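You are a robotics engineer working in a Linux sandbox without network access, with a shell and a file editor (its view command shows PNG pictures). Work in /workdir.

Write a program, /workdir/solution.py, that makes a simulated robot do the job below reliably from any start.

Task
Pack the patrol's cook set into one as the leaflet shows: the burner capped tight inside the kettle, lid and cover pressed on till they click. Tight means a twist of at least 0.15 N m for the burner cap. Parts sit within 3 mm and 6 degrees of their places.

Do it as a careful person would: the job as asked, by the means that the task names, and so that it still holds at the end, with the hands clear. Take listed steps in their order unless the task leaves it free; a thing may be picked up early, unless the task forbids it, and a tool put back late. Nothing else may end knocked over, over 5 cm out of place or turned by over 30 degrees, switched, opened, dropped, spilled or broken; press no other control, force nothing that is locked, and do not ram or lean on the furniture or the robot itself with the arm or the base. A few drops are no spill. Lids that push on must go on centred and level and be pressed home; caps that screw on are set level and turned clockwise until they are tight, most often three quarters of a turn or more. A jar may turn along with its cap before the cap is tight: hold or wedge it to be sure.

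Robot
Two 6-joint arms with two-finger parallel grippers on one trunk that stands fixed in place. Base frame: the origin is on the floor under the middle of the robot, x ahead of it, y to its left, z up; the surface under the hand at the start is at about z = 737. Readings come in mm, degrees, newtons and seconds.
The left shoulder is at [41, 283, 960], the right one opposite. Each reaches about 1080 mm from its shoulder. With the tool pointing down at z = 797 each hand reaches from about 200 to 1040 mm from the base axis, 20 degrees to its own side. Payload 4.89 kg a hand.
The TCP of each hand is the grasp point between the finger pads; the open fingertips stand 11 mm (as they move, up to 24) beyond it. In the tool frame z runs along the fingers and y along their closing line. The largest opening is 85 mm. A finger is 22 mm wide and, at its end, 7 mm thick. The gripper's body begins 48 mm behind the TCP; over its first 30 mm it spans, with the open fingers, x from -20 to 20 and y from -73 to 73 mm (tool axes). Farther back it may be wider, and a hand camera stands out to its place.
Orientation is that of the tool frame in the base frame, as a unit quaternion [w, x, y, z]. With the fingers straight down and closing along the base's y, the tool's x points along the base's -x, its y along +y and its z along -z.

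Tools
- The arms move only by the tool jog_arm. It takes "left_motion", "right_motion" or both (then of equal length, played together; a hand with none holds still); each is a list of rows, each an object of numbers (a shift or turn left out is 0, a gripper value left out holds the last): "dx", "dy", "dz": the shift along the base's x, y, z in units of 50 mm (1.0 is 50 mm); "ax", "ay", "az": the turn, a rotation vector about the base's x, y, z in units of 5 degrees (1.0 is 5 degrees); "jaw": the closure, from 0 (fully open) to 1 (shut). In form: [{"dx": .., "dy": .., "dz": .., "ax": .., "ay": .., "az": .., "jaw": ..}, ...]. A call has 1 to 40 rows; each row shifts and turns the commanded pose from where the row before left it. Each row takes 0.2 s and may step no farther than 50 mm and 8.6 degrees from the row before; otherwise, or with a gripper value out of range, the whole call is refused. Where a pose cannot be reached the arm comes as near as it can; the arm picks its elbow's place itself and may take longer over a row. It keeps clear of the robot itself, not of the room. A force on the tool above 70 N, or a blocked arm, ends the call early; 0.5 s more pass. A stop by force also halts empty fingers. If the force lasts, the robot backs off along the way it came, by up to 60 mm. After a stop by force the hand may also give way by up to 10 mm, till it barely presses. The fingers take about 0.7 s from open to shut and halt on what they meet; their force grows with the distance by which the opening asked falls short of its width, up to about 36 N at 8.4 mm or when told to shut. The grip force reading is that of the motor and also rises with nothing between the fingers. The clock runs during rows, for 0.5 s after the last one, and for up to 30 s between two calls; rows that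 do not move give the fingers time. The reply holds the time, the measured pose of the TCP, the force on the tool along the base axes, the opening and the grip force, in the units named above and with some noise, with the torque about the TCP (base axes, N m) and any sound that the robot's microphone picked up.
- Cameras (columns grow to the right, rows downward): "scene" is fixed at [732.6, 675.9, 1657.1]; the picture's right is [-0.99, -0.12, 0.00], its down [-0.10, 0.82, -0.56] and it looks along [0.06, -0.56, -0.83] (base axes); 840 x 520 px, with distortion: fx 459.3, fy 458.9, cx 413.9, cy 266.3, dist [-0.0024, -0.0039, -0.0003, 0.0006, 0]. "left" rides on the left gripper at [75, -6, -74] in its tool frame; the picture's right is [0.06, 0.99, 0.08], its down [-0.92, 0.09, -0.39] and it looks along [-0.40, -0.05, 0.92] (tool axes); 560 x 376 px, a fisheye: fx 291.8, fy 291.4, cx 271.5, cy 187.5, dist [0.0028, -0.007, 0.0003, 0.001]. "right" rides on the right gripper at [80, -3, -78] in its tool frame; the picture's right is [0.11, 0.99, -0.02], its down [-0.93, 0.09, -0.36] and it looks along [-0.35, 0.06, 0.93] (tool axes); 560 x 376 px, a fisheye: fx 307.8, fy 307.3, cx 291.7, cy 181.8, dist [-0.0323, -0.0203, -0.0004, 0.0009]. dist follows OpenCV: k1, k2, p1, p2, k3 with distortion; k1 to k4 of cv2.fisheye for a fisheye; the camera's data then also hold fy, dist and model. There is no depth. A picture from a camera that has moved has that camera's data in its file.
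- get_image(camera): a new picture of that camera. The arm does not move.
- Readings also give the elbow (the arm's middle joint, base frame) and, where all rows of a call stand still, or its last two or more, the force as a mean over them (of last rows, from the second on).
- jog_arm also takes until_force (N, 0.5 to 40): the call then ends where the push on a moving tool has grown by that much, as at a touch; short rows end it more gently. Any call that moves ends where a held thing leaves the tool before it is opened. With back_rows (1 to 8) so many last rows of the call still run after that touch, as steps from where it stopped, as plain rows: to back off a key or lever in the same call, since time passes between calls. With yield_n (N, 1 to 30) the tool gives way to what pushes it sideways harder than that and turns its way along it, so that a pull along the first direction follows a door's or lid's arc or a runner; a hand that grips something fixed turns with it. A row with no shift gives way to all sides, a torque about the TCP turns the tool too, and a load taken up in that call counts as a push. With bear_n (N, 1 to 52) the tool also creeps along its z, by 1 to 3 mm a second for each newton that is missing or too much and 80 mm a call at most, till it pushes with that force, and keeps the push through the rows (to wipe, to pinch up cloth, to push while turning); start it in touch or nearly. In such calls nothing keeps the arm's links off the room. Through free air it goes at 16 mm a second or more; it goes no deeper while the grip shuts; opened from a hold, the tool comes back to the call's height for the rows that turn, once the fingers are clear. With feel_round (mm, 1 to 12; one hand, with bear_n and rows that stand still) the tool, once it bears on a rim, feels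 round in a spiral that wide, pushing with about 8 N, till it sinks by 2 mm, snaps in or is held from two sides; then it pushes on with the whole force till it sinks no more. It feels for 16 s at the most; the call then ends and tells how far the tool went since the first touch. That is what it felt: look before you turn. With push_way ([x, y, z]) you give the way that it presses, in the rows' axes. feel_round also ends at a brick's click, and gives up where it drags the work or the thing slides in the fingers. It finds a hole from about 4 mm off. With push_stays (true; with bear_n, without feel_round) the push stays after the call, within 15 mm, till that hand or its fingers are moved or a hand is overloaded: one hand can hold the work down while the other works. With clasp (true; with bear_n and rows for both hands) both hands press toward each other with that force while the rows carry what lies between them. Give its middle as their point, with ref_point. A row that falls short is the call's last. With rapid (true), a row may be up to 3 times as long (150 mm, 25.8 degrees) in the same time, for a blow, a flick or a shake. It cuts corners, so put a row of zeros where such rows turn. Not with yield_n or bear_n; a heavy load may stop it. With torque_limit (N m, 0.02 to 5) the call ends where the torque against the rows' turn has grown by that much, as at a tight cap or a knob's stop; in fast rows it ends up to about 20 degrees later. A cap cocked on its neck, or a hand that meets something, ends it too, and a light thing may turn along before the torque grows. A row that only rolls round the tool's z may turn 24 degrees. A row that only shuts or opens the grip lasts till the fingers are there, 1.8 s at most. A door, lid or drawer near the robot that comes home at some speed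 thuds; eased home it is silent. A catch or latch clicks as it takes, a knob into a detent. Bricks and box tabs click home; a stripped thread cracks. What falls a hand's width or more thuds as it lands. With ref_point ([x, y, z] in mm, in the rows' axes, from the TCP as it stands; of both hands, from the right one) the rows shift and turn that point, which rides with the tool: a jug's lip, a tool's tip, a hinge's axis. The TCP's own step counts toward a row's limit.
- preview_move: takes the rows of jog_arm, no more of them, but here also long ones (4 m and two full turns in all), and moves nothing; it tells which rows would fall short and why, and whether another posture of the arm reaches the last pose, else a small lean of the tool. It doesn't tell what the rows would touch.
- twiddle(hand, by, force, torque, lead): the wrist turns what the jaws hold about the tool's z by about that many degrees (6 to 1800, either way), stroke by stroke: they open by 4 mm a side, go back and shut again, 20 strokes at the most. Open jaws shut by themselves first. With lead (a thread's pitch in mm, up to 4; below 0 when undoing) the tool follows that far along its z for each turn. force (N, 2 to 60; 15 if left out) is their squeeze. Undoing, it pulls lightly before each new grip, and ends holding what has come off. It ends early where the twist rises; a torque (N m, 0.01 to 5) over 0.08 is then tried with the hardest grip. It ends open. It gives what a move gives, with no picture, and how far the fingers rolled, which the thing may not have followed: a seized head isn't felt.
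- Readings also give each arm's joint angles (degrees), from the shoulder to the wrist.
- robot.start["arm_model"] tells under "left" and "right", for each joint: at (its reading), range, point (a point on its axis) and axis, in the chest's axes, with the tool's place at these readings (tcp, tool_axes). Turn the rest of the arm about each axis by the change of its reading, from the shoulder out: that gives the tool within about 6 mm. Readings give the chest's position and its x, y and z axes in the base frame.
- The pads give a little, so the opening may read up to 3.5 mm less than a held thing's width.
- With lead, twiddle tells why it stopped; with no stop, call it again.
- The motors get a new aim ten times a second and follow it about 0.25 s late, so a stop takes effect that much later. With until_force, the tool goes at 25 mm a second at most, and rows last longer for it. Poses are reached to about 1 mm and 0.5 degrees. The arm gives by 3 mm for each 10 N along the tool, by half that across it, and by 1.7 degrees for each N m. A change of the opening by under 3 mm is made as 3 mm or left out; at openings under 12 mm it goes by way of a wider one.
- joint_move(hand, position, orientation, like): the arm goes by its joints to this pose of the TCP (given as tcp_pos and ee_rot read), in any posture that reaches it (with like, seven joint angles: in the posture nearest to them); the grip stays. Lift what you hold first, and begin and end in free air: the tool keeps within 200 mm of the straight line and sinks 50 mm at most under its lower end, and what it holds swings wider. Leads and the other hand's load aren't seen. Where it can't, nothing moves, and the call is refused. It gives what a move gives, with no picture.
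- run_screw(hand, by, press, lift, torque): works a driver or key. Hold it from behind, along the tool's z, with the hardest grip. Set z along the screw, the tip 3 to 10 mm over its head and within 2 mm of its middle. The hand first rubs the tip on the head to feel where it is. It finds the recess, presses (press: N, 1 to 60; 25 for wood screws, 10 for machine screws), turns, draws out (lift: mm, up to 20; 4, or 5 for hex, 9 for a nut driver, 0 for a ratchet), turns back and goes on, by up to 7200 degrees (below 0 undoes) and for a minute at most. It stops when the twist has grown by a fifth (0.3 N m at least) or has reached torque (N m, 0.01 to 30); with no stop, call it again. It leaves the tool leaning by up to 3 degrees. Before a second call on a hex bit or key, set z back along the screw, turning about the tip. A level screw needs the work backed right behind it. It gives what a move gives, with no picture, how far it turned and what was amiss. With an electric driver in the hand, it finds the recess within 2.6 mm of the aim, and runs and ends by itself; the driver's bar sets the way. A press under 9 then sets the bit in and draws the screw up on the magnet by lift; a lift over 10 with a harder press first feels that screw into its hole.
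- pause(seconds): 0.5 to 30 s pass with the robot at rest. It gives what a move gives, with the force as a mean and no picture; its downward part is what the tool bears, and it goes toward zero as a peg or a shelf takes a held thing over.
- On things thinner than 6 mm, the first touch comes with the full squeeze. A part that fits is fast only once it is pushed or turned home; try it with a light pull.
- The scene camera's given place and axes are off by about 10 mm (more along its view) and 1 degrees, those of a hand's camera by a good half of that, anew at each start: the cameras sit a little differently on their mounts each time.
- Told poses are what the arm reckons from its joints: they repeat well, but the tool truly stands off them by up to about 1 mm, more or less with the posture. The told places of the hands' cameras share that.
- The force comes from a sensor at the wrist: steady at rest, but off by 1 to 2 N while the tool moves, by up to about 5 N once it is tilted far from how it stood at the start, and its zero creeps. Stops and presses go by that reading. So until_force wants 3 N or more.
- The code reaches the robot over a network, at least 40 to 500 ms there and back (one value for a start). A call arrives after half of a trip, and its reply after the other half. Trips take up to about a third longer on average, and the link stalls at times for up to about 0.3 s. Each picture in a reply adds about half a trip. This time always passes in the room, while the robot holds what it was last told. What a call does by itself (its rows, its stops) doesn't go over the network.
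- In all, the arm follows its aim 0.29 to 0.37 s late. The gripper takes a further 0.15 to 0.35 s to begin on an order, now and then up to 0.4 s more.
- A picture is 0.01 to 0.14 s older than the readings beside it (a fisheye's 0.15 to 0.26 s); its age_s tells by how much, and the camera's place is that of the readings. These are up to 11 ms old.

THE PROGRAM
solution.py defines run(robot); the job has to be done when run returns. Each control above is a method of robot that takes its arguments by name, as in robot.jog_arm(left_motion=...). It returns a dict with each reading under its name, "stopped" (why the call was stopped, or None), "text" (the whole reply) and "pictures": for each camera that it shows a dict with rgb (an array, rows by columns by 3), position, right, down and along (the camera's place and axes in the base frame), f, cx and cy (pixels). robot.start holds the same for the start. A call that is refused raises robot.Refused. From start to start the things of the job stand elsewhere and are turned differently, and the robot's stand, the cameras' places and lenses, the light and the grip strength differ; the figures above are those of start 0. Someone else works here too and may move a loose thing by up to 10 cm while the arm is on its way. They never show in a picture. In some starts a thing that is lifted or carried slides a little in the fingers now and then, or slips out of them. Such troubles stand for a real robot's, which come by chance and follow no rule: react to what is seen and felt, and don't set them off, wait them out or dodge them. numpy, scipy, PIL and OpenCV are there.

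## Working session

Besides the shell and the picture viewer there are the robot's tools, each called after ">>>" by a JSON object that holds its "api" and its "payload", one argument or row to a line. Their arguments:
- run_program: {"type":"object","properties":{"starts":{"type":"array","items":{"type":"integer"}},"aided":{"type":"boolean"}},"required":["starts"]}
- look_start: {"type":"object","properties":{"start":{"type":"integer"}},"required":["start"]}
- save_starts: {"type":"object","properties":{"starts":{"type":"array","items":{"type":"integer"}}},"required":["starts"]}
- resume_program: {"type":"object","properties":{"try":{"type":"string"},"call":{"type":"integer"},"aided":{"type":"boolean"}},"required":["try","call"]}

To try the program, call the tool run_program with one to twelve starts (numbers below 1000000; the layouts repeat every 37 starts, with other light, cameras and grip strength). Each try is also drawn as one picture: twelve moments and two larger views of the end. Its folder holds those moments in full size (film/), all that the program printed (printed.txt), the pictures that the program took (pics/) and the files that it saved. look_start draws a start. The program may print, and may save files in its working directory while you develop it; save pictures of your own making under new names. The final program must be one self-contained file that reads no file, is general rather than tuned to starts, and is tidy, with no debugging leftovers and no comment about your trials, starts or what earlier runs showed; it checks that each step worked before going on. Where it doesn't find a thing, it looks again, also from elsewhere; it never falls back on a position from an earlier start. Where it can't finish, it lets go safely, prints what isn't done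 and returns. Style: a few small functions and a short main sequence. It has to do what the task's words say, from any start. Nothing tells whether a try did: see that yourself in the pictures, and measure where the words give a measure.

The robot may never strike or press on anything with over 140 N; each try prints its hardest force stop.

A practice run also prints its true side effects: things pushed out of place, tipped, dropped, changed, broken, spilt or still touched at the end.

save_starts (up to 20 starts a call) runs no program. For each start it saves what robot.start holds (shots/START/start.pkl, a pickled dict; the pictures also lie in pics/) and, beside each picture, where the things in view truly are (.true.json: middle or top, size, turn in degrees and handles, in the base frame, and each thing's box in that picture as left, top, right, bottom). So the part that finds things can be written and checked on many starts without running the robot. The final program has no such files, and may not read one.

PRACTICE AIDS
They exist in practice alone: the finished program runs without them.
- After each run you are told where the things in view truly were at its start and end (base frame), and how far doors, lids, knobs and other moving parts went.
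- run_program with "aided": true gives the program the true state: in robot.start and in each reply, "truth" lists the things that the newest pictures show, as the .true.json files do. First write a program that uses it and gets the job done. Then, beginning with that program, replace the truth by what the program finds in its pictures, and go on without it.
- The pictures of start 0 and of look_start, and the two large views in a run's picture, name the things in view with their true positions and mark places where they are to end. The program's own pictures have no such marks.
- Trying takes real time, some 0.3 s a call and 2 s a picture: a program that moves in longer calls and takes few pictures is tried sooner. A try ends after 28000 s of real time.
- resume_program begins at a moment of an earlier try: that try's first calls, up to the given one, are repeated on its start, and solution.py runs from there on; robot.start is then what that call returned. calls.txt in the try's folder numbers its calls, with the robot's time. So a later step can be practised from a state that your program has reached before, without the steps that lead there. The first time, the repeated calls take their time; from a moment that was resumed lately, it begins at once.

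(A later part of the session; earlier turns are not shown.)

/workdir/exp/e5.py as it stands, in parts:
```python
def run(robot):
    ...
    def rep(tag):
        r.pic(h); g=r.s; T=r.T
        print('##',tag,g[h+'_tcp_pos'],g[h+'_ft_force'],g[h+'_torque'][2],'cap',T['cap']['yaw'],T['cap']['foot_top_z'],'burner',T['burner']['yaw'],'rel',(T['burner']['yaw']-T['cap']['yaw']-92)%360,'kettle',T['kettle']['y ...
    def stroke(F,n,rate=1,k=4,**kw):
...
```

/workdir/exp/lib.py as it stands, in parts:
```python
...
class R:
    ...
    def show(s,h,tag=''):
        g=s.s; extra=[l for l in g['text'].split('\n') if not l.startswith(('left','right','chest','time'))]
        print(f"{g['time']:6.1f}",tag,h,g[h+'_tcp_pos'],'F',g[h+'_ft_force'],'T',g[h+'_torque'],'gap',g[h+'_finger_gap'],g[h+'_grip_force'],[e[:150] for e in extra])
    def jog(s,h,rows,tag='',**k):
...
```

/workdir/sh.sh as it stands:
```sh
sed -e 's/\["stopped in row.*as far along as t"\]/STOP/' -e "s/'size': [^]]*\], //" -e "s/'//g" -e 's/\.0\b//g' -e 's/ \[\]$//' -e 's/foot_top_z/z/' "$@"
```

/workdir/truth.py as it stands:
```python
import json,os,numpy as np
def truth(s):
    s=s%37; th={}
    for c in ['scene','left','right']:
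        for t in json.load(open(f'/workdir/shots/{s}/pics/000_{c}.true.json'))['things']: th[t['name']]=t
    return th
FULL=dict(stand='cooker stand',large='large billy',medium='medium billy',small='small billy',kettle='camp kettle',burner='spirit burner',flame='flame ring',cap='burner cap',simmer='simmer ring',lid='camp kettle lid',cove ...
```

```bash
cd /workdir
cat > exp/a1.py <<'E'
import json
from collections import namedtuple
import numpy as np, cv2
from scipy.spatial import ConvexHull
from scipy.spatial.transform import Rotation as Rot
DOWN=Rot.from_quat([0,1,0,0])
FULL=dict(stand='cooker stand',large='large billy',medium='medium billy',small='small billy',kettle='camp kettle',burner='spirit burner',flame='flame ring',cap='burner cap',simmer='simmer ring',lid='camp kettle lid',cover='cooker cover')
Part=namedtuple('Part','radius height seat wall width depth')
PARTS=dict(stand=Part(82.8,48,0,80.8,3,14),large=Part(77,51.9,3.85,75.3,3,6.5),medium=Part(71.3,55.9,7.7,69.4,3,6.5),small=Part(65.5,59.6,11.55,63.6,3,6.5),
 kettle=Part(59.7,59.6,15.4,45.2,3,8),burner=Part(24,25,19.25,0,41,7),flame=Part(16.4,17.4,34.7,0,31.2,6.5),cap=Part(24,19.6,39.9,0,47.7,11),
 simmer=Part(28,13.5,45.5,0,56,6),lid=Part(47.6,22.1,70.5,0,20.6,10),cover=Part(86.4,74.6,43.5,0,30.5,14))
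def wrap(a): return (a+180)%360-180
def unit(a): return np.array([np.cos(np.radians(a)),np.sin(np.radians(a))])
def turn(p): return Rot.from_euler('ZYX',p[3:],degrees=True)*DOWN
def tip(gap): return float(np.interp(gap,[0,26,40,51,65,75,85],[23.5,23.3,21.9,20,17,14.3,10.8]))
LOG=[];T={}
class Arm:
    def __init__(s,robot,side):
        s.robot=robot;s.side=side;s.sign=1 if side=='left' else -1;s.reply=robot.start
        s.base=np.array(robot.start['arm_model'][side]['point'][0])+robot.start['chest position']
    def read(s,k): return s.reply[f'{s.side}_{k}']
    def heading(s,p):
        d=np.array(p[:2])-s.base[:2]
        return np.degrees(np.arctan2(d[1],d[0])+s.sign*np.arcsin(133/np.hypot(*d)))
    def stretch(s,p):
        a=turn(p).apply([0,0,1]); w=p[:3]-242*a; hd=s.heading(w); n=np.r_[unit(hd+90),0]
        k=np.cross(a,n); d=w-100*k/np.linalg.norm(k)-s.base
        return np.linalg.norm(d-n*(d@n))+(1e3 if abs(p[3]-hd)>166 else 0)
    @property
    def pose(s):
        p=np.array(s.read('tcp_pos')); e=(Rot.from_quat(np.roll(s.read('ee_rot'),-1))*DOWN.inv()).as_euler('ZYX',degrees=True)
        e[0]=s.heading(p)+wrap(e[0]-s.heading(p)); return np.r_[p,e]
    def jog(s,rows,**k):
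        for i in range(0,len(rows),40):
            s.reply=s.robot.jog_arm(**{s.side+'_motion':rows[i:i+40]},**k)
            if s.reply['stopped'] or s.reply.get('heard'): print('   ',s.reply['time'],s.side,s.read('tcp_pos'),s.read('ft_force'),(s.reply['stopped'] or '')[:110],s.reply.get('heard'))
            if s.reply['stopped']: return s.reply['stopped']
    def move(s,*poses,step=40,gap=None,still=0,**k):
        way=[s.pose]
        for p in poses:
            a=way[-1];d=np.array(p)-a; n=int(np.ceil(max(np.linalg.norm(d[:3])/step,np.abs(d[3:]).sum()/8,1e-3)))
            way+=[a+d*(i+1)/n for i in range(n)]
        rows=[dict(zip(['dx','dy','dz','ax','ay','az'],map(float,np.r_[(b-a)[:3]/50,(turn(b)*turn(a).inv()).as_rotvec(degrees=True)/5]))) for a,b in zip(way,way[1:])]
        if gap is not None: rows[0]['jaw']=float(1-gap/85)
        st=s.jog(rows+[{'dx':0}]*still,**k)
        if not st and np.linalg.norm(s.pose[:3]-poses[-1][:3])>3: print('    SHORT',s.side,np.round(poses[-1]),np.round(s.pose),s.stretch(np.array(poses[-1])))
        return st
    def grip(s,gap): s.jog([{'jaw':float(1-gap/85)},{'dx':0},{'dx':0}]); return s.read('finger_gap')
    def travel(s,p,z,**k):
        a=s.pose
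        return s.move(np.r_[a[:2],max(a[2],z),a[3:]],np.r_[p[:2],max(p[2],z),p[3:]],p,**k)
    def settle(s,p):
        for _ in range(3):
            if np.linalg.norm((s.pose-p)[:2])<.4: break
            s.move(p,still=1)
    def look(s,tag):
        g=s.robot.get_image(camera=s.side); inv={v:k for k,v in FULL.items()}
        seen={inv.get(t['name'],t['name']):t for t in g['truth']}; T.update(seen)
        LOG.append(dict(tag=tag,side=s.side,pose=list(s.pose),gap=s.read('finger_gap'),truth=dict(T),seen=list(seen)))
        json.dump(LOG,open('log.json','w'))
def xy(n): return np.array(T[n]['centre'][:2])
class Job:
    def __init__(s,robot):
        s.robot=robot; s.arms=[Arm(robot,'left'),Arm(robot,'right')]
        inv={v:k for k,v in FULL.items()}; T.update({inv.get(t['name'],t['name']):t for t in robot.start['truth']})
        s.z=T['stand']['foot_top_z'][0]; sc=s.sc=sum(T[n]['size'][0] for n in ['stand','large','medium','cover'])/(165.5+153.98+142.5+172.76)
        s.P={n:Part(*(np.array(p)*sc)) for n,p in PARTS.items()}; s.packed=[]
    def obstacles(s,but):
        return np.array([[*xy(n),p.radius,s.z+(p.height if n!='stand' else max([p.height]+[s.P[m].seat+s.P[m].height for m in s.packed]))] for n,p in s.P.items() if n!=but and n not in s.packed])
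    def grasp_pose(s,n,c,foot,yaw,side,lean=0):
        p=s.P[n]; R=turn([0,0,0,yaw,lean,0]); depth=p.depth+(10 if lean and p.wall and n!='kettle' else 0)
        tipc=np.r_[c+side*p.wall*unit(yaw+90),foot+p.height-depth+(0 if n in('flame','cap','simmer') else 11*abs(np.sin(np.radians(lean))))]
        return np.r_[tipc-R.apply([0,0,tip(p.width)]),yaw,lean,0]
    def clearance(s,pose,n):
        g=s.P[n].width/2+8; t=tip(s.P[n].width)
        pts=np.array([[x*w,y*sy,t-h] for h,w,y in[(0,11,g+7),(20,12,g+13),(38,14,g+17),(48,19,g+32),(62,20,72),(95,38,30)] for x in(-1,0,1) for sy in(-1,1)]+[[x,y,-55] for x in(65,100) for y in(-22,22)])
        w=turn(pose).apply(pts)+pose[:3]; O=s.obstacles(n)
        return np.maximum(np.linalg.norm(w[:,None,:2]-O[:,:2],axis=2)-O[:,2],w[:,None,2]-O[:,3]).min()
    def plan(s,n,arms=None,to=None):
        for lean in (0,10,18,26,34):
            C=[]
            for a in arms or s.arms:
                hd=a.heading(xy(n))
                for rel in (range(-150,151,10) if not lean else (-160,-150,150,160,-20,-10,0,10,20)):
                    for side in ((-1,1) if s.P[n].wall else (0,)):
                        l=lean if abs(rel)>90 else -lean
                        g=s.grasp_pose(n,xy(n),s.z,hd+rel,side,l); st=a.stretch(g+[0,0,95,0,0,0])
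                        if st>806: continue
                        cl=s.clearance(g,n)
                        if cl>2: C.append((min(cl,14)*6-abs(rel)*.5-max(st-600,0)*.3,a,hd+rel,side,l))
            if C: return max(C,key=lambda c:c[0])[1:]
    def view_pose(s,a,n,c,top,yaw):
        R=s.P[n].radius; back=max(8,R*.62-8); up=45+max(0,R-30)*1.1
        for y in sorted(np.arange(-200,201,10)+yaw%10,key=lambda y:abs(y-yaw)):
            p=np.r_[c+unit(y)*(77-back),max(top+up,s.z+105),y,0,0]
            if a.stretch(p)<806: return p
        y=a.heading(c)+160*np.sign(yaw-a.heading(c)+.1); p=np.r_[c+unit(y)*(77-back),max(top+up,s.z+105),y,0,0]
        while a.stretch(p)>806: p[:2]-=unit(a.heading(c))*5
        return p
    def use(s,a):
        for o in s.arms:
            park=np.array([480,o.sign*640,s.z+260,0,0,0])
            if o is not a and np.linalg.norm((o.pose-park)[:3])>20: o.travel(park,s.z+150,step=48)
    def spots(s,n):
        G=np.stack(np.meshgrid(np.arange(400,1000,8.),np.arange(-700,700,8.)),-1).reshape(-1,2)
        G=G[(G@s.hull[:,:2].T+s.hull[:,2]).max(1)<-s.P[n].radius+2]
        names=[m for m in s.P if m!=n and m not in s.packed]; O=s.obstacles(n)
        return G,np.linalg.norm(G[:,None]-O[:,:2],axis=2)-O[:,2]-s.P[n].radius,names
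    def work_spot(s):
        G,gap,names=s.spots('stand'); d=np.max([np.linalg.norm(G-a.base[:2],axis=1) for a in s.arms],0)
        cost=(gap<12)@np.array([100+s.P[m].radius for m in names])+np.maximum(d-820,0)+np.maximum(d-865,0)*50+.1*np.linalg.norm(G-xy('stand'),axis=1)+np.clip(35-gap,0,23).sum(1)*1.5
        i=cost.argmin(); return G[i],[m for m,g in zip(names,gap[i]) if g<12],d[i]
    def free_spot(s,n,a,keep):
        G,gap,_=s.spots(n); g=np.minimum(gap.min(1),np.linalg.norm(G-keep,axis=1)-s.P['stand'].radius-s.P[n].radius)
        d=np.linalg.norm(G-a.base[:2],axis=1)
        cost=np.maximum(45-g,0)*8+(g<10)*1e4+np.linalg.norm(G-xy(n),axis=1)+np.maximum(d-850,0)*30
        i=cost.argmin(); return G[i],g[i],d[i]
    def inhand(s,a,n,tag):
        a.look(f'{tag} {n}'); t=T[n]; off=turn(a.pose).inv().apply(np.array(t['centre'])-a.pose[:3])
        print(f'  {a.reply["time"]} {tag} {n} off',np.round(off,1),'tilt',t['tilt'],'gap',a.read('finger_gap'),'Fz',a.read('ft_force')[2],'' if n in LOG[-1]['seen'] else 'UNSEEN'); return off
    def pick(s,n,plan):
        a,yaw,side,lean=plan; p=s.P[n]; s.use(a); c=xy(n)
        a.travel(s.view_pose(a,n,c,s.z+p.height,yaw),s.z+125,gap=85,still=2); a.look('view '+n)
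        if np.linalg.norm(xy(n)-c)>4: print('  MOVED at view',n,c,xy(n)); return None
        g=s.grasp_pose(n,xy(n),s.z,yaw,side,lean)
        a.travel(g+[0,0,max(30,s.z+100-g[2]),0,0,0],s.z+105,gap=p.width+16,still=2); a.look('pre '+n)
        if np.linalg.norm(xy(n)-c)>4: print('  MOVED at pre',n,c,xy(n)); return None
        a.move(g+[0,0,p.depth+6,0,0,0],step=15,still=2); a.settle(g+[0,0,p.depth+6,0,0,0]); a.look('near '+n)
        if np.linalg.norm(xy(n)-c)>4: print('  MOVED at near',n,c,xy(n)); return None
        a.move(g,until_force=4); a.grip(0)
        return s.inhand(a,n,'gripped')
    def carry(s,n,plan,c,foot,off0):
        a,yaw,side,lean=plan; p=s.P[n]; high=s.obstacles(n)[:,3].max()+15
        ys=[y for y in sorted(np.arange(-200,201,10)+yaw%10,key=lambda y:abs(y-yaw)*.5+abs(y-a.heading(c))*(.6 if foot>s.z else 0)) if a.stretch(s.grasp_pose(n,c,high,y,side,lean))<800]
        y=next((y for y in ys if foot>s.z or s.clearance(s.grasp_pose(n,c,foot,y,side,lean),n)>5),ys[0])
        g=s.grasp_pose(n,c,foot,y,side,lean); top=g+[0,0,high-foot,0,0,0]
        q=a.pose; q[2]=top[2]
        for tag,q in (('lifted',q),('carried',top)):
            st=a.move(q,step=25,still=2); off=s.inhand(a,n,tag)
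            if np.linalg.norm(off-off0)>2 or T[n]['tilt']>2: print('  SLID',n,np.round(off-off0,1),T[n]['tilt'])
            if st or np.linalg.norm(off-off0)>25:
                a.grip(85); s.robot.pause(seconds=2); a.travel(s.view_pose(a,'stand',a.pose[:2],s.z+90,a.pose[3]),0,still=2); a.look('lost '+n); print('  LOST',n,T[n]); return None
        g[:3]=np.r_[xy('stand') if foot>s.z else c,foot+p.height/2]-turn(g).apply(off if np.linalg.norm(off-off0)>2 else (off+off0)/2)
        return g
    def put(s,n,a,g):
        p=s.P[n]; q=g.copy(); q[2]=a.pose[2]; a.settle(q)
        st=a.move(g+[0,0,3,0,0,0],step=5,until_force=4)
        if not st: a.settle(g+[0,0,3,0,0,0]); st=a.move(g-[0,0,4,0,0,0],step=1.5,until_force=3)
        print('  touch',n,'dz',round(a.pose[2]-g[2],1),bool(st)); s.inhand(a,n,'down')
    def leave(s,n,a):
        a.grip(a.read('finger_gap')+(10 if s.P[n].wall else 5)); q=a.pose; q[2]=max(q[2]+30,s.z+125); a.move(q,step=20)
    def shift(s,n,where):
        for _ in range(4):
            plan=s.plan(n); off=s.pick(n,plan)
            if off is None: continue
            c=where(plan[0]); print('SHIFT',n,xy(n),'->',c,plan[0].side,plan[1:])
            g=s.carry(n,plan,c,s.z,off)
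            if g is None: continue
            s.put(n,plan[0],g); s.leave(n,plan[0]); return
    def push(s,a,F,**k):
        d=np.r_[-unit(a.heading(a.pose))*.083*F,-.58*F]/50/3
        return a.jog([dict(dx=d[0],dy=d[1],dz=d[2])]*3+[{'dx':0}]*2,**k)
    def screw(s,a):
        home=a.pose; total=0
        for k in range(6):
            F=14 if k<2 else 45
            s.push(a,F); y0=a.pose[3]; n=int((y0-a.heading(a.pose)+160)/8); f=a.read('ft_force'); p1=a.pose
            st=a.jog([{'az':-1.6,'dz':-2/45/50}]*n,torque_limit=.22); total+=y0-a.pose[3]
            a.look('screw cap'); print('  screw',round(total),f,np.round(p1-home,1)[:3],a.read('ft_force'),a.read('torque'),np.round(a.pose-home,1)[:3],'rel',(T['burner']['yaw']-T['cap']['yaw'])%360,T['burner']['yaw'],T['cap']['foot_top_z'],T['cap']['tilt'])
            if st and F>20: return
            if not st: s.push(a,-F)
            a.grip(a.read('finger_gap')+5); a.jog([{'az':4}]*int((160-a.pose[3]+a.heading(a.pose))/20+.01)); q=a.pose; q[:2]=home[:2]; a.settle(q); a.grip(0)
    def press(s,a):
        F=0; home=a.pose
        while F<75 and a.read('ft_force')[2]<52:
            s.push(a,6); F+=6
            if a.reply.get('heard'): break
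        print('  pressed',F,a.read('ft_force'),np.round(a.pose-home,1)[:3]); s.push(a,-F)
    def pack(s,n):
        for _ in range(5):
            if T[n]['tilt']>15 or T[n]['foot_top_z'][0]>s.z+3: print('GIVE UP',n); return False
            plan=s.plan(n); a=plan[0]; print('PACK',n,a.side,np.round(plan[1:]))
            if plan[3]: s.shift(n,lambda a:s.free_spot(n,a,xy('stand'))[0]); continue
            off=s.pick(n,plan)
            if off is None: continue
            g=s.carry(n,plan,xy('stand'),s.z+s.P[n].seat,off)
            if g is None: continue
            s.put(n,a,g)
            if n=='cap': s.screw(a)
            if n in('lid','cover'): s.press(a)
            s.leave(n,a); s.packed.append(n)
            a.travel(s.view_pose(a,'stand',xy('stand'),s.z+(60 if n!='cover' else 100),a.pose[3]),s.z+125,gap=85,still=2); a.look('stack '+n)
            print('  offsets',{m:(*map(int,xy(m)-xy('stand')),round((T[m]['foot_top_z'][0]-s.z)/s.sc)) for m in s.packed}); return True
    def calib(s,a):
        s.use(a); n=min(['large','medium','small','kettle'],key=lambda n:abs(np.linalg.norm(xy(n)-a.base[:2])-600)); c=xy(n); hd=a.heading(c)
        for rel,up,fw,sd in [(0,200,0,0),(0,80,30,0),(0,110,0,70),(0,110,0,-70),(75,90,25,0),(150,90,25,0),(-75,90,25,0),(-150,90,25,0)]:
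            p=np.r_[c+unit(hd+rel)*fw+unit(hd+rel+90)*sd,s.z+55+up,hd+rel,0,0]
            while a.stretch(p)>800: p[:2]-=unit(hd)*10
            a.move(p,still=2); a.look('calib '+n)
    def run(s):
        pts=np.concatenate([xy(n)+p.radius*unit(np.arange(0,360,20)).T for n,p in s.P.items()]); s.hull=ConvexHull(pts).equations
        for a in s.arms:
            s.use(a)
            for x,y in [(480,450),(480,130),(760,130),(780,450)]:
                a.move(np.array([x,a.sign*y,1080,0,0,0]),still=2,step=48); a.look('survey')
            s.calib(a)
        W,block,d=s.work_spot(); print('WORK',xy('stand'),W,block,d)
        for m in block: s.shift(m,lambda a:s.free_spot(m,a,W)[0])
        if np.linalg.norm(W-xy('stand'))>20: s.shift('stand',lambda a:W)
        for n in list(PARTS)[1:]:
            if not s.pack(n): break
        print('.\n'*1500)
def run(robot): Job(robot).run()
E
cat > t_plan.py <<'E'
import sys,pickle; sys.path.insert(0,'exp')
import a1, numpy as np
from a1 import *
from truth import truth
for st in range(37):
    class Rb: start=pickle.load(open(f'shots/{st}/start.pkl','rb'))
    Rb.start['truth']=list(truth(st).values()); a1.T.clear()
    s=Job(Rb); pts=np.concatenate([xy(n)+p.radius*unit(np.arange(0,360,20)).T for n,p in s.P.items()]); s.hull=ConvexHull(pts).equations
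    W,block,d=s.work_spot(); out=[f'{st} move {np.linalg.norm(W-xy("stand")):.0f} d {d:.0f}']
    for m in block:
        p=s.plan(m); c,g,dd=s.free_spot(m,p[0],W); out.append(f'[clear {m} by {np.linalg.norm(c-xy(m)):.0f} gap {g:.0f}]'); T[m]['centre'][:2]=c
    p=s.plan('stand'); out.append(f'lean{p[3]}' if p[3] else ''); T['stand']['centre'][:2]=W
    for n in list(PARTS)[1:]:
        p=s.plan(n)
        if p is None: out.append(f'NOPLAN {n}')
        else:
            cl=s.clearance(s.grasp_pose(n,xy(n),s.z,*p[1:]),n)
            if p[3]: c,g,dd=s.free_spot(n,p[0],W); out.append(f'{n} lean {p[3]} by {np.linalg.norm(c-xy(n)):.0f} gap {g:.0f};')
            if cl<9: out.append(f'{n} cl {cl:.0f};')
        s.packed.append(n)
    print(*out)
E
python3 t_plan.py
```

```text
0 move 129 d 820 
1 move 212 d 854 [clear flame by 91 gap 39] 
2 move 96 d 848  flame lean -18 by 134 gap 60;
3 move 60 d 818 
4 move 38 d 861 
5 move 235 d 794 [clear simmer by 81 gap 23]  cover lean -10 by 85 gap 46;
6 move 28 d 854 
7 move 115 d 861  cap lean -10 by 55 gap 115;
8 move 104 d 817 [clear burner by 74 gap 17]  burner lean -26 by 0 gap 17; burner cl 4; flame lean -18 by 153 gap 49;
9 move 242 d 853 [clear large by 285 gap 6]  medium lean 18 by 180 gap 11; burner lean -10 by 92 gap 52; simmer lean -26 by 150 gap 62;
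10 move 156 d 863 [clear burner by 194 gap 44]  lid lean -10 by 82 gap 388;
11 move 142 d 818 [clear flame by 125 gap 47] 
12 move 14 d 818 
13 move 62 d 818 
14 move 78 d 818 
15 move 39 d 820 
16 move 5 d 819 
17 move 71 d 865 
18 move 93 d 861 [clear flame by 72 gap 47]  lid lean -10 by 96 gap 72; cover lean -18 by 96 gap 64;
19 move 2 d 798 
20 move 149 d 865 
21 move 58 d 864 
22 move 88 d 862 
23 move 203 d 786 [clear large by 75 gap -42]  lid lean 10 by 165 gap 45; lid cl 4;
24 move 143 d 863 [clear simmer by 330 gap 46] 
25 move 49 d 853  lid lean -10 by 74 gap 51; cover lean -10 by 54 gap 52;
26 move 264 d 823 [clear large by 106 gap -14]  small lean -26 by 183 gap 46; lid lean -10 by 84 gap 98;
27 move 33 d 846  lid lean -10 by 54 gap 152;
28 move 25 d 832 
29 move 153 d 820 [clear cap by 167 gap 48] 
30 move 143 d 813 [clear simmer by 135 gap 29] 
31 move 18 d 865 
32 move 80 d 825 
33 move 51 d 853 
34 move 91 d 865  flame lean -10 by 65 gap 89;
35 move 132 d 820 [clear flame by 174 gap 44] [clear simmer by 412 gap 45]  flame cl 9; simmer cl 8;
36 move 184 d 820 [clear kettle by 96 gap 15]  cover lean -26 by 151 gap 67;
```

```bash
cd /workdir; sed -i "s/print('.\\\\n'\*1500)/print(' '*3000)/" exp/a1.py; grep -n "3000" exp/a1.py; cp exp/a1.py solution.py
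```

```text
212:        print(' '*3000)
```

>>> {"api": "run_program", "payload": {
  "starts": [0,2,3,5,7,11],
  "aided": true
}}

```text
start 0: the program ran to its end; ended at 711 s after 391 calls; force stops 0; side effects: none; picture: runs/013_start0/film.png
truly, at the start (base frame, mm): cooker stand middle [830.0, -123.0, 762.0], turned 174.0 degrees; large billy middle [593.0, -305.0, 764.0], turned -10.0 degrees; medium billy middle [785.0, -321.0, 766.0], turned 9.0 degrees; small billy middle [608.0, -480.0, 768.0], turned -108.0 degrees; camp kettle middle [685.0, 145.0, 768.0], turned 54.0 degrees; spirit burner middle [810.0, 271.0, 750.0], turned 155.0 degrees; flame ring middle [607.0, 44.0, 746.0], turned 73.0 degrees; simmer ring middle [651.0, 293.0, 744.0], turned -120.0 degrees; burner cap middle [634.0, -87.0, 747.0], turned 114.0 degrees; camp kettle lid middle [864.0, 445.0, 749.0], turned -135.0 degrees; cooker cover middle [897.0, 126.0, 775.0], turned -99.0 degrees
truly, at the end (base frame, mm): cooker stand middle [752.0, -18.0, 762.0], turned 174.0 degrees; large billy middle [753.0, -19.0, 768.0], turned 10.0 degrees; cooker cover middle [752.0, -18.0, 818.0], turned -109.0 degrees; cook set leaflet middle [1095.0, -106.0, 866.0], turned -110.0 degrees

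start 2: the program ran to its end; ended at 860 s after 564 calls; force stops 0; side effects: none; picture: runs/013_start2/film.png
truly, at the start (base frame, mm): cooker stand middle [780.0, -187.0, 759.0], turned -113.0 degrees; large billy middle [749.0, -401.0, 761.0], turned -92.0 degrees; medium billy middle [573.0, -368.0, 763.0], turned 66.0 degrees; small billy middle [612.0, 16.0, 765.0], turned -91.0 degrees; camp kettle middle [661.0, -565.0, 765.0], turned -12.0 degrees; spirit burner middle [648.0, -255.0, 748.0], turned 151.0 degrees; flame ring middle [1002.0, 139.0, 744.0], turned -132.0 degrees; simmer ring middle [559.0, -230.0, 743.0], turned 158.0 degrees; burner cap middle [610.0, 175.0, 746.0], turned -37.0 degrees; camp kettle lid middle [733.0, 226.0, 747.0], turned -100.0 degrees; cooker cover middle [782.0, 39.0, 772.0], turned -88.0 degrees
truly, at the end (base frame, mm): cooker stand middle [697.0, -140.0, 759.0], turned -112.0 degrees; large billy middle [697.0, -140.0, 765.0], turned -71.0 degrees; medium billy middle [697.0, -140.0, 771.0], turned 87.0 degrees; small billy middle [697.0, -140.0, 776.0], turned -91.0 degrees; camp kettle middle [697.0, -141.0, 780.0], turned 20.0 degrees; spirit burner middle [697.0, -140.0, 767.0], turned 121.0 degrees; flame ring middle [1002.0, 139.0, 744.0], turned -132.0 degrees; simmer ring middle [559.0, -230.0, 743.0], turned 158.0 degrees; burner cap middle [610.0, 175.0, 746.0], turned -37.0 degrees; camp kettle lid middle [733.0, 226.0, 747.0], turned -100.0 degrees; cooker cover middle [782.0, 39.0, 772.0], turned -88.0 degrees; cook set leaflet middle [1052.0, -261.0, 878.0], turned -113.0 degrees

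start 3: the program ran to its end; ended at 615 s after 350 calls; force stops 0; side effects: none; picture: runs/013_start3/film.png
truly, at the start (base frame, mm): cooker stand middle [790.0, 67.0, 770.0], turned 9.0 degrees; large billy middle [890.0, -166.0, 772.0], turned 96.0 degrees; medium billy middle [808.0, -398.0, 774.0], turned -14.0 degrees; small billy middle [623.0, -188.0, 776.0], turned 127.0 degrees; camp kettle middle [563.0, 193.0, 776.0], turned -83.0 degrees; spirit burner middle [584.0, 326.0, 759.0], turned -135.0 degrees; flame ring middle [618.0, 84.0, 755.0], turned 66.0 degrees; simmer ring middle [551.0, 525.0, 753.0], turned -75.0 degrees; burner cap middle [620.0, -42.0, 756.0], turned -10.0 degrees; camp kettle lid middle [684.0, 548.0, 757.0], turned 39.0 degrees; cooker cover middle [734.0, 332.0, 784.0], turned -86.0 degrees
truly, at the end (base frame, mm): cooker stand middle [744.0, 28.0, 770.0], turned 8.0 degrees; large billy middle [743.0, 30.0, 776.0], turned 105.0 degrees; cooker cover middle [744.0, 28.0, 826.0], turned -106.0 degrees; cook set leaflet middle [1081.0, 98.0, 870.0], turned -88.0 degrees

start 5: the program ran to its end; ended at 633 s after 400 calls; force stops 0; side effects: none; picture: runs/013_start5/film.png
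truly, at the start (base frame, mm): cooker stand middle [893.0, 184.0, 770.0], turned -169.0 degrees; large billy middle [642.0, 226.0, 771.0], turned -88.0 degrees; medium billy middle [749.0, -134.0, 773.0], turned -167.0 degrees; small billy middle [838.0, -273.0, 775.0], turned 162.0 degrees; camp kettle middle [793.0, 364.0, 775.0], turned 95.0 degrees; spirit burner middle [501.0, 527.0, 758.0], turned -176.0 degrees; flame ring middle [733.0, 150.0, 755.0], turned -95.0 degrees; simmer ring middle [751.0, 64.0, 753.0], turned 83.0 degrees; burner cap middle [612.0, 415.0, 756.0], turned -84.0 degrees; camp kettle lid middle [718.0, 506.0, 757.0], turned -42.0 degrees; cooker cover middle [925.0, -71.0, 782.0], turned -64.0 degrees
truly, at the end (base frame, mm): cooker stand middle [704.0, 43.0, 770.0], turned -171.0 degrees; large billy middle [705.0, 44.0, 775.0], turned -98.0 degrees; medium billy middle [705.0, 44.0, 781.0], turned -158.0 degrees; small billy middle [705.0, 44.0, 786.0], turned 179.0 degrees; camp kettle middle [796.0, 467.0, 775.0], turned 101.0 degrees; spirit burner middle [798.0, 466.0, 762.0], turned 161.0 degrees; simmer ring middle [818.0, 441.0, 777.0], turned -149.0 degrees; burner cap middle [798.0, 466.0, 776.0], turned -88.0 degrees; camp kettle lid middle [699.0, 39.0, 772.0], turned -81.0 degrees; cooker cover middle [704.0, 43.0, 823.0], turned -53.0 degrees; cook set leaflet middle [1092.0, 248.0, 889.0], turned -79.0 degrees

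start 7: the program ran to its end; ended at 684 s after 366 calls; force stops 0; side effects: none; picture: runs/013_start7/film.png
truly, at the start (base frame, mm): cooker stand middle [858.0, -47.0, 772.0], turned -81.0 degrees; large billy middle [866.0, -250.0, 774.0], turned -87.0 degrees; medium billy middle [969.0, 222.0, 776.0], turned 172.0 degrees; small billy middle [681.0, -261.0, 778.0], turned -143.0 degrees; camp kettle middle [752.0, 183.0, 778.0], turned 29.0 degrees; spirit burner middle [803.0, 306.0, 761.0], turned 61.0 degrees; flame ring middle [702.0, 11.0, 757.0], turned -114.0 degrees; simmer ring middle [698.0, 390.0, 755.0], turned -82.0 degrees; burner cap middle [897.0, 82.0, 758.0], turned 82.0 degrees; camp kettle lid middle [834.0, 514.0, 759.0], turned -61.0 degrees; cooker cover middle [767.0, -487.0, 785.0], turned 65.0 degrees
truly, at the end (base frame, mm): cooker stand middle [733.0, -169.0, 772.0], turned -80.0 degrees; large billy middle [732.0, -171.0, 778.0], turned -75.0 degrees; medium billy middle [731.0, -174.0, 784.0], turned 124.0 degrees; small billy middle [730.0, -177.0, 790.0], turned -132.0 degrees; camp kettle middle [731.0, -175.0, 793.0], turned 29.0 degrees; simmer ring middle [730.0, -179.0, 801.0], turned -57.0 degrees; burner cap middle [730.0, -178.0, 795.0], turned 143.0 degrees; camp kettle lid middle [758.0, -37.0, 759.0], turned -106.0 degrees; cooker cover middle [733.0, -169.0, 828.0], turned 85.0 degrees; cook set leaflet middle [1154.0, -128.0, 873.0], turned -108.0 degrees

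start 11: the program ran to its end; ended at 729 s after 392 calls; force stops 0; side effects: none; picture: runs/013_start11/film.png
truly, at the start (base frame, mm): cooker stand middle [898.0, 37.0, 766.0], turned -82.0 degrees; large billy middle [912.0, -158.0, 768.0], turned -68.0 degrees; medium billy middle [899.0, -399.0, 770.0], turned -116.0 degrees; small billy middle [745.0, -198.0, 772.0], turned 95.0 degrees; camp kettle middle [656.0, 193.0, 772.0], turned 44.0 degrees; spirit burner middle [645.0, 465.0, 755.0], turned 4.0 degrees; flame ring middle [749.0, 23.0, 751.0], turned -133.0 degrees; simmer ring middle [640.0, -77.0, 749.0], turned -63.0 degrees; burner cap middle [673.0, 408.0, 752.0], turned -161.0 degrees; camp kettle lid middle [880.0, 468.0, 754.0], turned 75.0 degrees; cooker cover middle [856.0, 267.0, 779.0], turned -87.0 degrees
truly, at the end (base frame, mm): cooker stand middle [760.0, 3.0, 766.0], turned -81.0 degrees; large billy middle [760.0, 3.0, 772.0], turned -59.0 degrees; cooker cover middle [760.0, 3.0, 820.0], turned -107.0 degrees; cook set leaflet middle [1148.0, 37.0, 873.0], turned -86.0 degrees
```

```bash
cd /workdir; ls runs
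```

```text
002_start1
004_start0
005_start16
006_start16
007_start16
008_start16
009_start16
010_start16
011_start16
012_start16
013_start0
013_start11
013_start2
013_start3
013_start5
013_start7
```

```bash
cd /workdir; for s in 0 2 3 5 7 11; do echo == $s; grep -E "MOVED|SLID|LOST|SHORT|GIVE|SHIFT|screw|pressed|thud|left the|crack" runs/013_start$s/printed.txt | bash sh.sh | cut -c1-190 | head -24;  grep touch runs/013_start$s/printed.txt | awk '{printf "%s %s %s; ",$2,$4,substr($5,1,1)}'; echo; grep offsets runs/013_start$s/printed.txt | tail -1 | bash sh.sh; done
```

```text
== 0
SHIFT stand [ 830. -123.] -> [752. -20.] right (np.float64(11.83217600771058), -1, 0)
  SLID stand [ 0.3 -0.5  2. ] 1
  SLID stand [ 0.8 -0.5  2.1] 1
  SLID large [0.4 1.4 4.5] 4
  SLID large [0.5 1.7 5.6] 4
  SLID medium [ 0.3 -0.9  2.6] 1
  SLID small [ 0.3 -1.8  4.6] 3
  SLID burner [-0.2  0.4  3.3] 0
  screw 152 [-0.6, 0.6, 14.9] [ 0.  -0.2 -0.4] [0.5, -0.9, 13] [0.01, 0.25, -0.01] [-0.7 -0.1 -1.2] rel 181 143 [777, 797] 0
  screw 455 [-0.9, -0.9, 14.4] [ 0.6 -0.3 -0.3] [1.7, -0.2, 10.4] [-0.02, 0.04, 0] [ 0.2 -0.2 -1.5] rel 122 141 [775, 796] 0
  screw 751 [1.1, 0.1, 31.8] [-0.2  0.  -8.3] [2.2, -0.7, 28.2] [-0.11, 0.05, 0.09] [ -0.1  -0.7 -10.2] rel 299 20 [774, 794] 0
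  screw 1054 [0.7, -0.3, 31.9] [ 0.1 -0.1 -7.9] [0.3, -1.4, 26.1] [-0.08, 0.06, 0.13] [ -1.1  -0.6 -10.8] rel 300 80 [774, 794] 0
  screw 1064 [-0.3, -0.3, 44.7] [ 0.3 -0.2 -1. ] [-1.3, -0.5, 4.8] [0.03, 0.02, -0.06] [ 1.2  0.1 -0.3] rel 311 83 [774, 795] 0
  SLID lid [0.9 0.4 0.7] 3
  pressed 18 [1, -1.3, 15.5] [-1.3 -0.1 -3.6]
  pressed 48 [4.6, -3.6, 39.5] [-1.3  0.2 -5.6]
    SHORT left [751. -18. 891. -21.   0.  -0.] [751. -18. 894. -21.   0.  -0.] 728.5835967407406
stand -0.9 T; large -4.0 F; medium -1.7 T; small -2.9 F; kettle 0.6 T; burner 0.8 T; flame -0.1 T; cap 0.7 T; simmer 0.6 T; lid 2.3 T; cover -0.1 T; 
  offsets {large: (1, -1, 4), medium: (0, 1, 8), small: (-1, 3, 12), kettle: (-1, 0, 16), burner: (0, -1, 20), flame: (0, -2, 34), cap: (0, -1, 37), simmer: (0, 0, 46), lid: (-1, 0, 70), cover: (0, 0, 42)}
== 2
SHIFT stand [ 779. -187.] -> [ 696. -140.] right (np.float64(7.801260299419847), -1, 0)
    SHORT left [995. 140. 836.  -9. -18.   0.] [937. 170. 841. 134.  -2.  -0.] 800.7027260355238
    SHORT left [995. 140. 781.  -9. -18.   0.] [937. 170. 839. 130.  -2.  -0.] 797.4101013513283
    SHORT left [995. 140. 781.  -9. -18.   0.] [937. 170. 837. 127.  -2.  -1.] 797.4101013513283
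    SHORT left [995. 140. 781.  -9. -18.   0.] [937. 169. 835. 123.  -2.  -1.] 797.4101013513283
    SHORT left [995. 140. 781.  -9. -18.   0.] [937. 169. 834. 119.  -3.  -1.] 797.4101013513283
    SHORT left [995. 140. 768.  -9. -18.   0.] [938. 168. 830. 112.  -3.  -1.] 797.1953131349676
SHIFT flame [1002.  139.] -> [872. 172.] left (np.float64(-8.839001191700936), 0, -18)
  SLID flame [ 2.3 -0.8 28. ] 0
  LOST flame {name: flame ring, centre: [1002, 139, 744], yaw: -132, tilt: 0, z: [736, 753]}
    SHORT left [995. 140. 836.  -9. -18.   0.] [937. 171. 841. 134.  -2.  -0.] 800.7027260355238
    SHORT left [995. 140. 781.  -9. -18.   0.] [937. 171. 839. 130.  -2.  -0.] 797.4101013513283
    SHORT left [995. 140. 781.  -9. -18.   0.] [936. 171. 837. 127.  -2.  -0.] 797.4101013513283
    SHORT left [995. 140. 781.  -9. -18.   0.] [936. 170. 836. 123.  -2.  -0.] 797.4101013513283
    SHORT left [995. 140. 781.  -9. -18.   0.] [937. 170. 834. 119.  -3.  -1.] 797.4101013513283
    SHORT left [995. 140. 768.  -9. -18.   0.] [938. 168. 830. 112.  -3.  -1.] 797.1953131349676
SHIFT flame [1002.  139.] -> [872. 172.] left (np.float64(-8.839001191700936), 0, -18)
  SLID flame [ 2.9  0.1 26.8] 0
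  LOST flame {name: flame ring, centre: [1002, 139, 744], yaw: -132, tilt: 0, z: [736, 753]}
    SHORT left [995. 140. 836.  -9. -18.   0.] [937. 171. 841. 134.  -2.  -0.] 800.7027260355238
    SHORT left [995. 140. 781.  -9. -18.   0.] [937. 171. 839. 130.  -2.  -0.] 797.4101013513283
    SHORT left [995. 140. 781.  -9. -18.   0.] [938. 170. 837. 127.  -2.  -1.] 797.4101013513283
    SHORT left [995. 140. 781.  -9. -18.   0.] [937. 170. 836. 123.  -2.  -1.] 797.4101013513283
    SHORT left [995. 140. 781.  -9. -18.   0.] [938. 169. 832. 116.  -3.  -1.] 797.4101013513283
stand 0.5 T; large -0.5 T; medium -0.4 T; small 0.2 T; kettle -0.0 T; burner -0.3 T; 
  offsets {large: (0, 0, 4), medium: (0, 0, 7), small: (0, 0, 11), kettle: (0, -1, 15), burner: (0, 0, 19)}
== 3
SHIFT stand [789.  67.] -> [744.  28.] left (np.float64(-16.371086776062246), 1, 0)
  SLID large [ 1.  -2.4  5.5] 5
  SLID large [ 0.4 -2.7  5.5] 4
  SLID medium [-0.8 -1.2  3.6] 3
  SLID medium [-0.8 -1.   4.5] 3
  SLID small [-0.6 -0.5  1.8] 2
  screw 152 [-1.3, 0.1, 14.6] [-0.1 -0.2 -0.4] [0, 0.6, 13.3] [-0.03, 0.09, 0.01] [-0.8 -0.7 -0.8] rel 6 -155 [787, 807] 0
  screw 455 [-0.8, 0.8, 14.3] [ 0.2  0.  -0.1] [0.4, -0.2, 11.4] [0.08, -0.02, 0.01] [-0.1 -0.1 -1.9] rel 309 -156 [785, 805] 0
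  screw 751 [0.2, 0.3, 47.4] [-0.3  0.2 -0.3] [0, -0.1, 43.3] [-0.14, 0.23, 0.01] [-0.2  0.  -1.7] rel 245 -157 [783, 803] 0
  screw 847 [-0.5, -1.1, 46.6] [0.  0.  0.1] [-1.5, -0.1, 6.3] [-0.14, 0.03, -0.06] [ 0.4  0.6 -0.1] rel 338 -160 [783, 803] 0
  pressed 12 [-0.4, -0.5, 10.9] [-0.2  0.3 -1.3]
  pressed 18 [3.5, -2.1, 16.1] [ 0.2  0.1 -1.2]
stand 0.2 T; large -3.6 F; medium -4.2 T; small -0.1 T; kettle 0.6 T; burner 0.6 T; flame -0.2 T; cap 1.5 T; simmer 1.0 T; lid 0.2 T; cover 0.1 T; 
  offsets {large: (-1, 2, 4), medium: (-1, 1, 8), small: (0, 1, 12), kettle: (-1, 0, 16), burner: (0, 1, 20), flame: (-1, 1, 35), cap: (0, 1, 37), simmer: (-1, 0, 46), lid: (-1, 0, 70), cover: (0, 0, 43)}
== 5
SHIFT simmer [751.  64.] -> [832.  68.] left (np.float64(-17.40807643779508), 0, 0)
SHIFT stand [892. 184.] -> [704.  44.] left (np.float64(-6.9865160793175605), 1, 0)
  screw 160 [0.4, 0.8, 15.1] [-0.5 -0.2 -0.6] [0.7, 0.7, 13.6] [-0.07, 0.09, -0.01] [-0.5 -0.1 -1.4] rel 47 133 [784, 803] 0
  screw 456 [-0.2, 0.5, 14.6] [-0.6 -0.5 -0.5] [-1, 0.1, 12.4] [-0.04, 0.16, 0] [-0.7 -0.4 -1.9] rel 340 130 [783, 802] 0
  screw 726 [-1.5, 0.3, 47.6] [ 0.3 -0.2 -1.3] [-0.8, 0.3, 4.1] [0.01, 0.09, -0.05] [ 0.2 -0.1 -1.5] rel 248 129 [781, 801] 1
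  MOVED at view lid [718. 506.] [666. 500.]
  pressed 78 [-0.1, 0, 0.6] [ -7.9   3.7 -46.8]
SHIFT cover [925. -71.] -> [ 848. -108.] right (np.float64(13.765848937362401), 0, -10)
  pressed 12 [-1.2, -0.7, 9.6] [-0.9 -0.3 -1.4]
simmer 0.4 T; stand -0.2 T; large 0.1 T; medium 0.0 T; small 0.1 T; kettle 1.6 T; burner -0.1 T; flame 0.2 T; cap 1.4 T; simmer 0.8 T; lid -4.3 F; cover 0.2 T; cover 0.2 T; 
  offsets {large: (1, 1, 4), medium: (1, 1, 8), small: (1, 1, 11), kettle: (92, 424, 0), burner: (94, 423, 4), flame: (94, 422, 20), cap: (94, 423, 22), simmer: (114, 398, -7), lid: (-5, -4, 16), cover: (0, 0, 42)}
== 7
SHIFT stand [858. -46.] -> [752. -92.] right (np.float64(16.369984833364782), -1, 0)
  SLID large [-0.9 -0.4  1.8] 1
SHIFT cap [897.  82.] -> [848. 108.] left (np.float64(-13.518651919113651), 0, -10)
  screw 160 [1.3, -1.2, 13.1] [-0.1  0.1 -0.3] [1.1, 0.8, 12] [0.09, 0.19, 0.01] [-0.4 -0.2 -1.4] rel 127 39 [787, 807] 0
  screw 464 [-0.5, -0.4, 12.8] [ 0.1 -0.2 -0.6] [1.6, 0, 9.7] [0.13, 0.19, 0.02] [-0.4  0.2 -2.3] rel 70 38 [786, 806] 0
  screw 696 [0.9, 0.4, 41.2] [-0.8 -0.2 -0.9] [0.6, 0.5, 3.5] [0.03, 0.11, -0.03] [-0.2 -0.4 -1.3] rel 296 32 [785, 805] 0
  pressed 66 [1.8, 11.1, 52.6] [ 1.8  4.4 -7.7]
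  pressed 18 [1.5, -1.3, 17.2] [-0.5 -0.2 -1.6]
stand -0.0 T; large -1.1 T; medium -0.3 T; small 0.4 T; kettle 0.0 T; burner 0.5 T; flame 0.2 T; cap -0.1 T; cap 0.7 T; simmer 0.5 T; lid 19.8 T; cover 0.6 T; 
  offsets {large: (-1, -2, 4), medium: (-2, -5, 8), small: (-3, -8, 12), kettle: (-2, -6, 16), burner: (-3, -9, 19), flame: (-2, -8, 35), cap: (-3, -9, 37), simmer: (-3, -10, 46), lid: (25, 132, 0), cover: (0, 0, 42)}
== 11
SHIFT flame [749.  23.] -> [632.  68.] left (np.float64(-20.31530871960077), 0, 0)
SHIFT stand [899.  37.] -> [760.   4.] left (np.float64(3.743314657904225), 1, 0)
  SLID large [-1.2  0.1  1.7] 0
  MOVED at pre medium [ 899. -399.] [ 959. -443.]
    397.4 left [727.4, 134.8, 869.6] [-0.1, -0.1, -0.4] stopped in row 15 (left hand): the held thing left the tool; the commanded pose is now the measured one thud
  SLID burner [-4.2 52.9 87.2] 0
  LOST burner {name: spirit burner, centre: [752, 182, 755], yaw: -69, tilt: 0, z: [743, 767]}
  screw 160 [-1, -0.6, 14] [-0.1  0.3 -0.7] [0.8, -2.3, 12.7] [0.14, -0.01, 0.03] [-0.1  0.2 -1.4] rel 251 -100 [780, 800] 0
  screw 455 [-0.4, 0.1, 14.5] [-0.1  0.4 -1.1] [-0.8, -0.4, 10.8] [0.08, 0.03, 0.03] [ 0.4  0.2 -2.3] rel 184 -103 [779, 798] 0
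  screw 655 [-1, -1.8, 44.2] [-0.5 -0.1 -1.8] [-0.4, -1, 3.7] [0.25, 0.07, -0.02] [ 0.2 -0.6 -1.9] rel 22 -105 [778, 798] 1
  pressed 12 [-0.4, -1.3, 11.4] [-0.3  0.3 -1.2]
  pressed 18 [1.1, 1.2, 14.5] [ 0.2  0.2 -1.6]
flame -0.1 T; stand -0.2 T; large -1.2 T; medium -0.2 T; small 0.6 T; kettle 0.4 T; burner -0.0 T; flame -0.2 T; cap -0.1 T; simmer 5.7 T; lid 0.1 T; cover -0.1 T; 
  offsets {large: (0, 0, 4), medium: (1, 0, 7), small: (0, 0, 11), kettle: (0, 0, 16), burner: (0, -2, 19), flame: (-1, -2, 34), cap: (0, -2, 36), simmer: (0, -1, 46), lid: (0, 0, 69), cover: (0, 0, 42)}
```

```bash
cd /workdir; grep -A14 "PACK simmer" runs/013_start5/printed.txt | bash sh.sh | cut -c1-220; echo; grep -A14 "PACK large" runs/013_start0/printed.txt | bash sh.sh | cut -c1-200; python3 - <<'E'
import json,numpy as np
L=json.load(open('runs/013_start7/log.json'))
last=None
for i,l in enumerate(L):
    c=l['truth']['stand']['centre'][:2]+l['truth']['kettle']['centre']
    if last is not None and np.abs(np.array(c)-last)[:2].max()>1.5: print(i,L[i-1]['tag'],np.round(L[i-1]['pose']),last,'->',l['tag'],np.round(l['pose']),c,'stand' in L[i-1]['seen'])
    last=c
E
grep -A14 "PACK simmer" runs/013_start7/printed.txt | bash sh.sh | cut -c1-220
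```

```text
PACK simmer left [-15.   0.   0.]
  475.4 gripped simmer off [ 0.5 -0.2 19.7] tilt 0 gap 53.6 Fz 2.8 
  477.6 lifted simmer off [ 0.  -0.  19.7] tilt 0 gap 53.6 Fz -0.3 
  480.2 carried simmer off [ 0.9  0.1 19.8] tilt 1 gap 53.6 Fz 0.1 
    484.7 left [705.1, 43.3, 817.1] [0.1, 0.1, 1.1] stopped in row 5 (left hand): the force on the tool changed by as much as was asked; the commanded pose now li None
  touch simmer dz 0.8 True
  484.7 down simmer off [ 0.9 -0.5 20.1] tilt 1 gap 53.6 Fz 1.1 
  offsets {large: (1, 1, 4), medium: (1, 1, 8), small: (1, 1, 11), kettle: (35, -10, 109), burner: (34, -9, 113), flame: (34, -9, 129), cap: (35, -9, 130), simmer: (33, -10, 142)}
PACK lid left [19.  0.  0.]
  MOVED at view lid [718. 506.] [666. 500.]
PACK lid left [20.  0.  0.]
  505.5 gripped lid off [ 0.3  0.2 24.7] tilt 0 gap 20.1 Fz 0.6 
  507.7 lifted lid off [-0.5  0.2 24.9] tilt 0 gap 20.1 Fz -0.7 
  512.9 carried lid off [ 0.2 -0.2 25.1] tilt 1 gap 20.1 Fz -0.3 
  touch lid dz -4.3 False

PACK large right [-2.  1.  0.]
  154.6 gripped large off [ -0.1 -76.   42.7] tilt 0 gap 3.5 Fz -0.2 
  157.2 lifted large off [  0.4 -74.6  47.2] tilt 4 gap 4.1 Fz -2.8 
  SLID large [0.4 1.4 4.5] 4
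  161.7 carried large off [  0.4 -74.3  48.3] tilt 4 gap 4.1 Fz -2.4 
  SLID large [0.5 1.7 5.6] 4
  touch large dz -4 False
  176.7 down large off [  0.1 -75.9  43.8] tilt 0 gap 3.5 Fz -0.6 
  offsets {large: (1, -2, 4)}
PACK medium right [-3. -1.  0.]
  199.1 gripped medium off [ 0.2 70.7 44.8] tilt 0 gap 3.5 Fz 1.2 
  201.8 lifted medium off [-0.  70.2 46.6] tilt 1 gap 3.5 Fz -1.9 
  206.2 carried medium off [ 0.5 69.7 47.4] tilt 1 gap 3.5 Fz -1.6 
  SLID medium [ 0.3 -0.9  2.6] 1
    219.8 right [772.6, -85.4, 818.8] [0, -0.3, -0.5] stopped in row 5 (right hand): the force on the tool changed by as much as was asked; the commanded pose now l None
29 lifted stand [ 881. -124.  895.   17.    1.   -0.] [858.0, -47.0, 752.0, 183.0, 778.0] -> carried stand [ 774. -170.  895.   16.    0.    0.] [752.0, -92.0, 752.0, 183.0, 778.0] True
110 lifted lid [835. 514. 874.  17.   0.   0.] [752.0, -92.0, 749.0, -98.0, 824.0] -> carried lid [752. -91. 874. -24.  -0.  -0.] [743.0, -127.0, 740.0, -135.0, 825.0] True
111 carried lid [752. -91. 874. -24.  -0.  -0.] [743.0, -127.0, 740.0, -135.0, 825.0] -> down lid [ 743. -127.  874.  -23.    0.   -0.] [734.0, -163.0, 731.0, -171.0, 825.0] True
112 down lid [ 743. -127.  874.  -23.    0.   -0.] [734.0, -163.0, 731.0, -171.0, 825.0] -> stack lid [ 752. -134.  911.   57.    0.    0.] [733.0, -169.0, 732.0, -175.0, 793.0] True
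PACK simmer left [9. 0. 0.]
  542.5 gripped simmer off [ 0.4  0.3 19.3] tilt 0 gap 55.7 Fz 0.2 
  545.2 lifted simmer off [ 0.1 -0.6 19.1] tilt 0 gap 55.7 Fz -0.8 
  551.3 carried simmer off [ 0.5 -0.2 19. ] tilt 0 gap 55.7 Fz -0.8 
    560.8 left [752.6, -92.7, 819.9] [0.9, 0.2, 0.6] stopped in row 5 (left hand): the force on the tool changed by as much as was asked; the commanded pose now li None
  touch simmer dz 0.5 True
  560.8 down simmer off [ 0.5 -0.5 18.9] tilt 0 gap 55.7 Fz 0.6 
  offsets {large: (-1, -2, 4), medium: (-2, -5, 8), small: (-3, -7, 12), kettle: (-3, -6, 12), burner: (2, 6, 41), flame: (8, 16, 46), cap: (9, 19, 39), simmer: (11, 24, 34)}
PACK lid left [17.  0.  0.]
  585.5 gripped lid off [-0.1 -0.3 24.5] tilt 0 gap 20.8 Fz 0.2 
  588.3 lifted lid off [-0.4 -0.3 24.7] tilt 0 gap 20.8 Fz -1.4 
  595.2 carried lid off [-0.2  0.  24.3] tilt 1 gap 20.8 Fz 1.5 
    598.4 left [743.1, -126.8, 873.8] [1.6, 0.8, 0.2] stopped in row 3 (left hand): the force on the tool changed by as much as was asked; the commanded pose now li None
  touch lid dz 19.8 True
  598.4 down lid off [-0.1 -0.1 23.8] tilt 2 gap 20.8 Fz 0.2 
```

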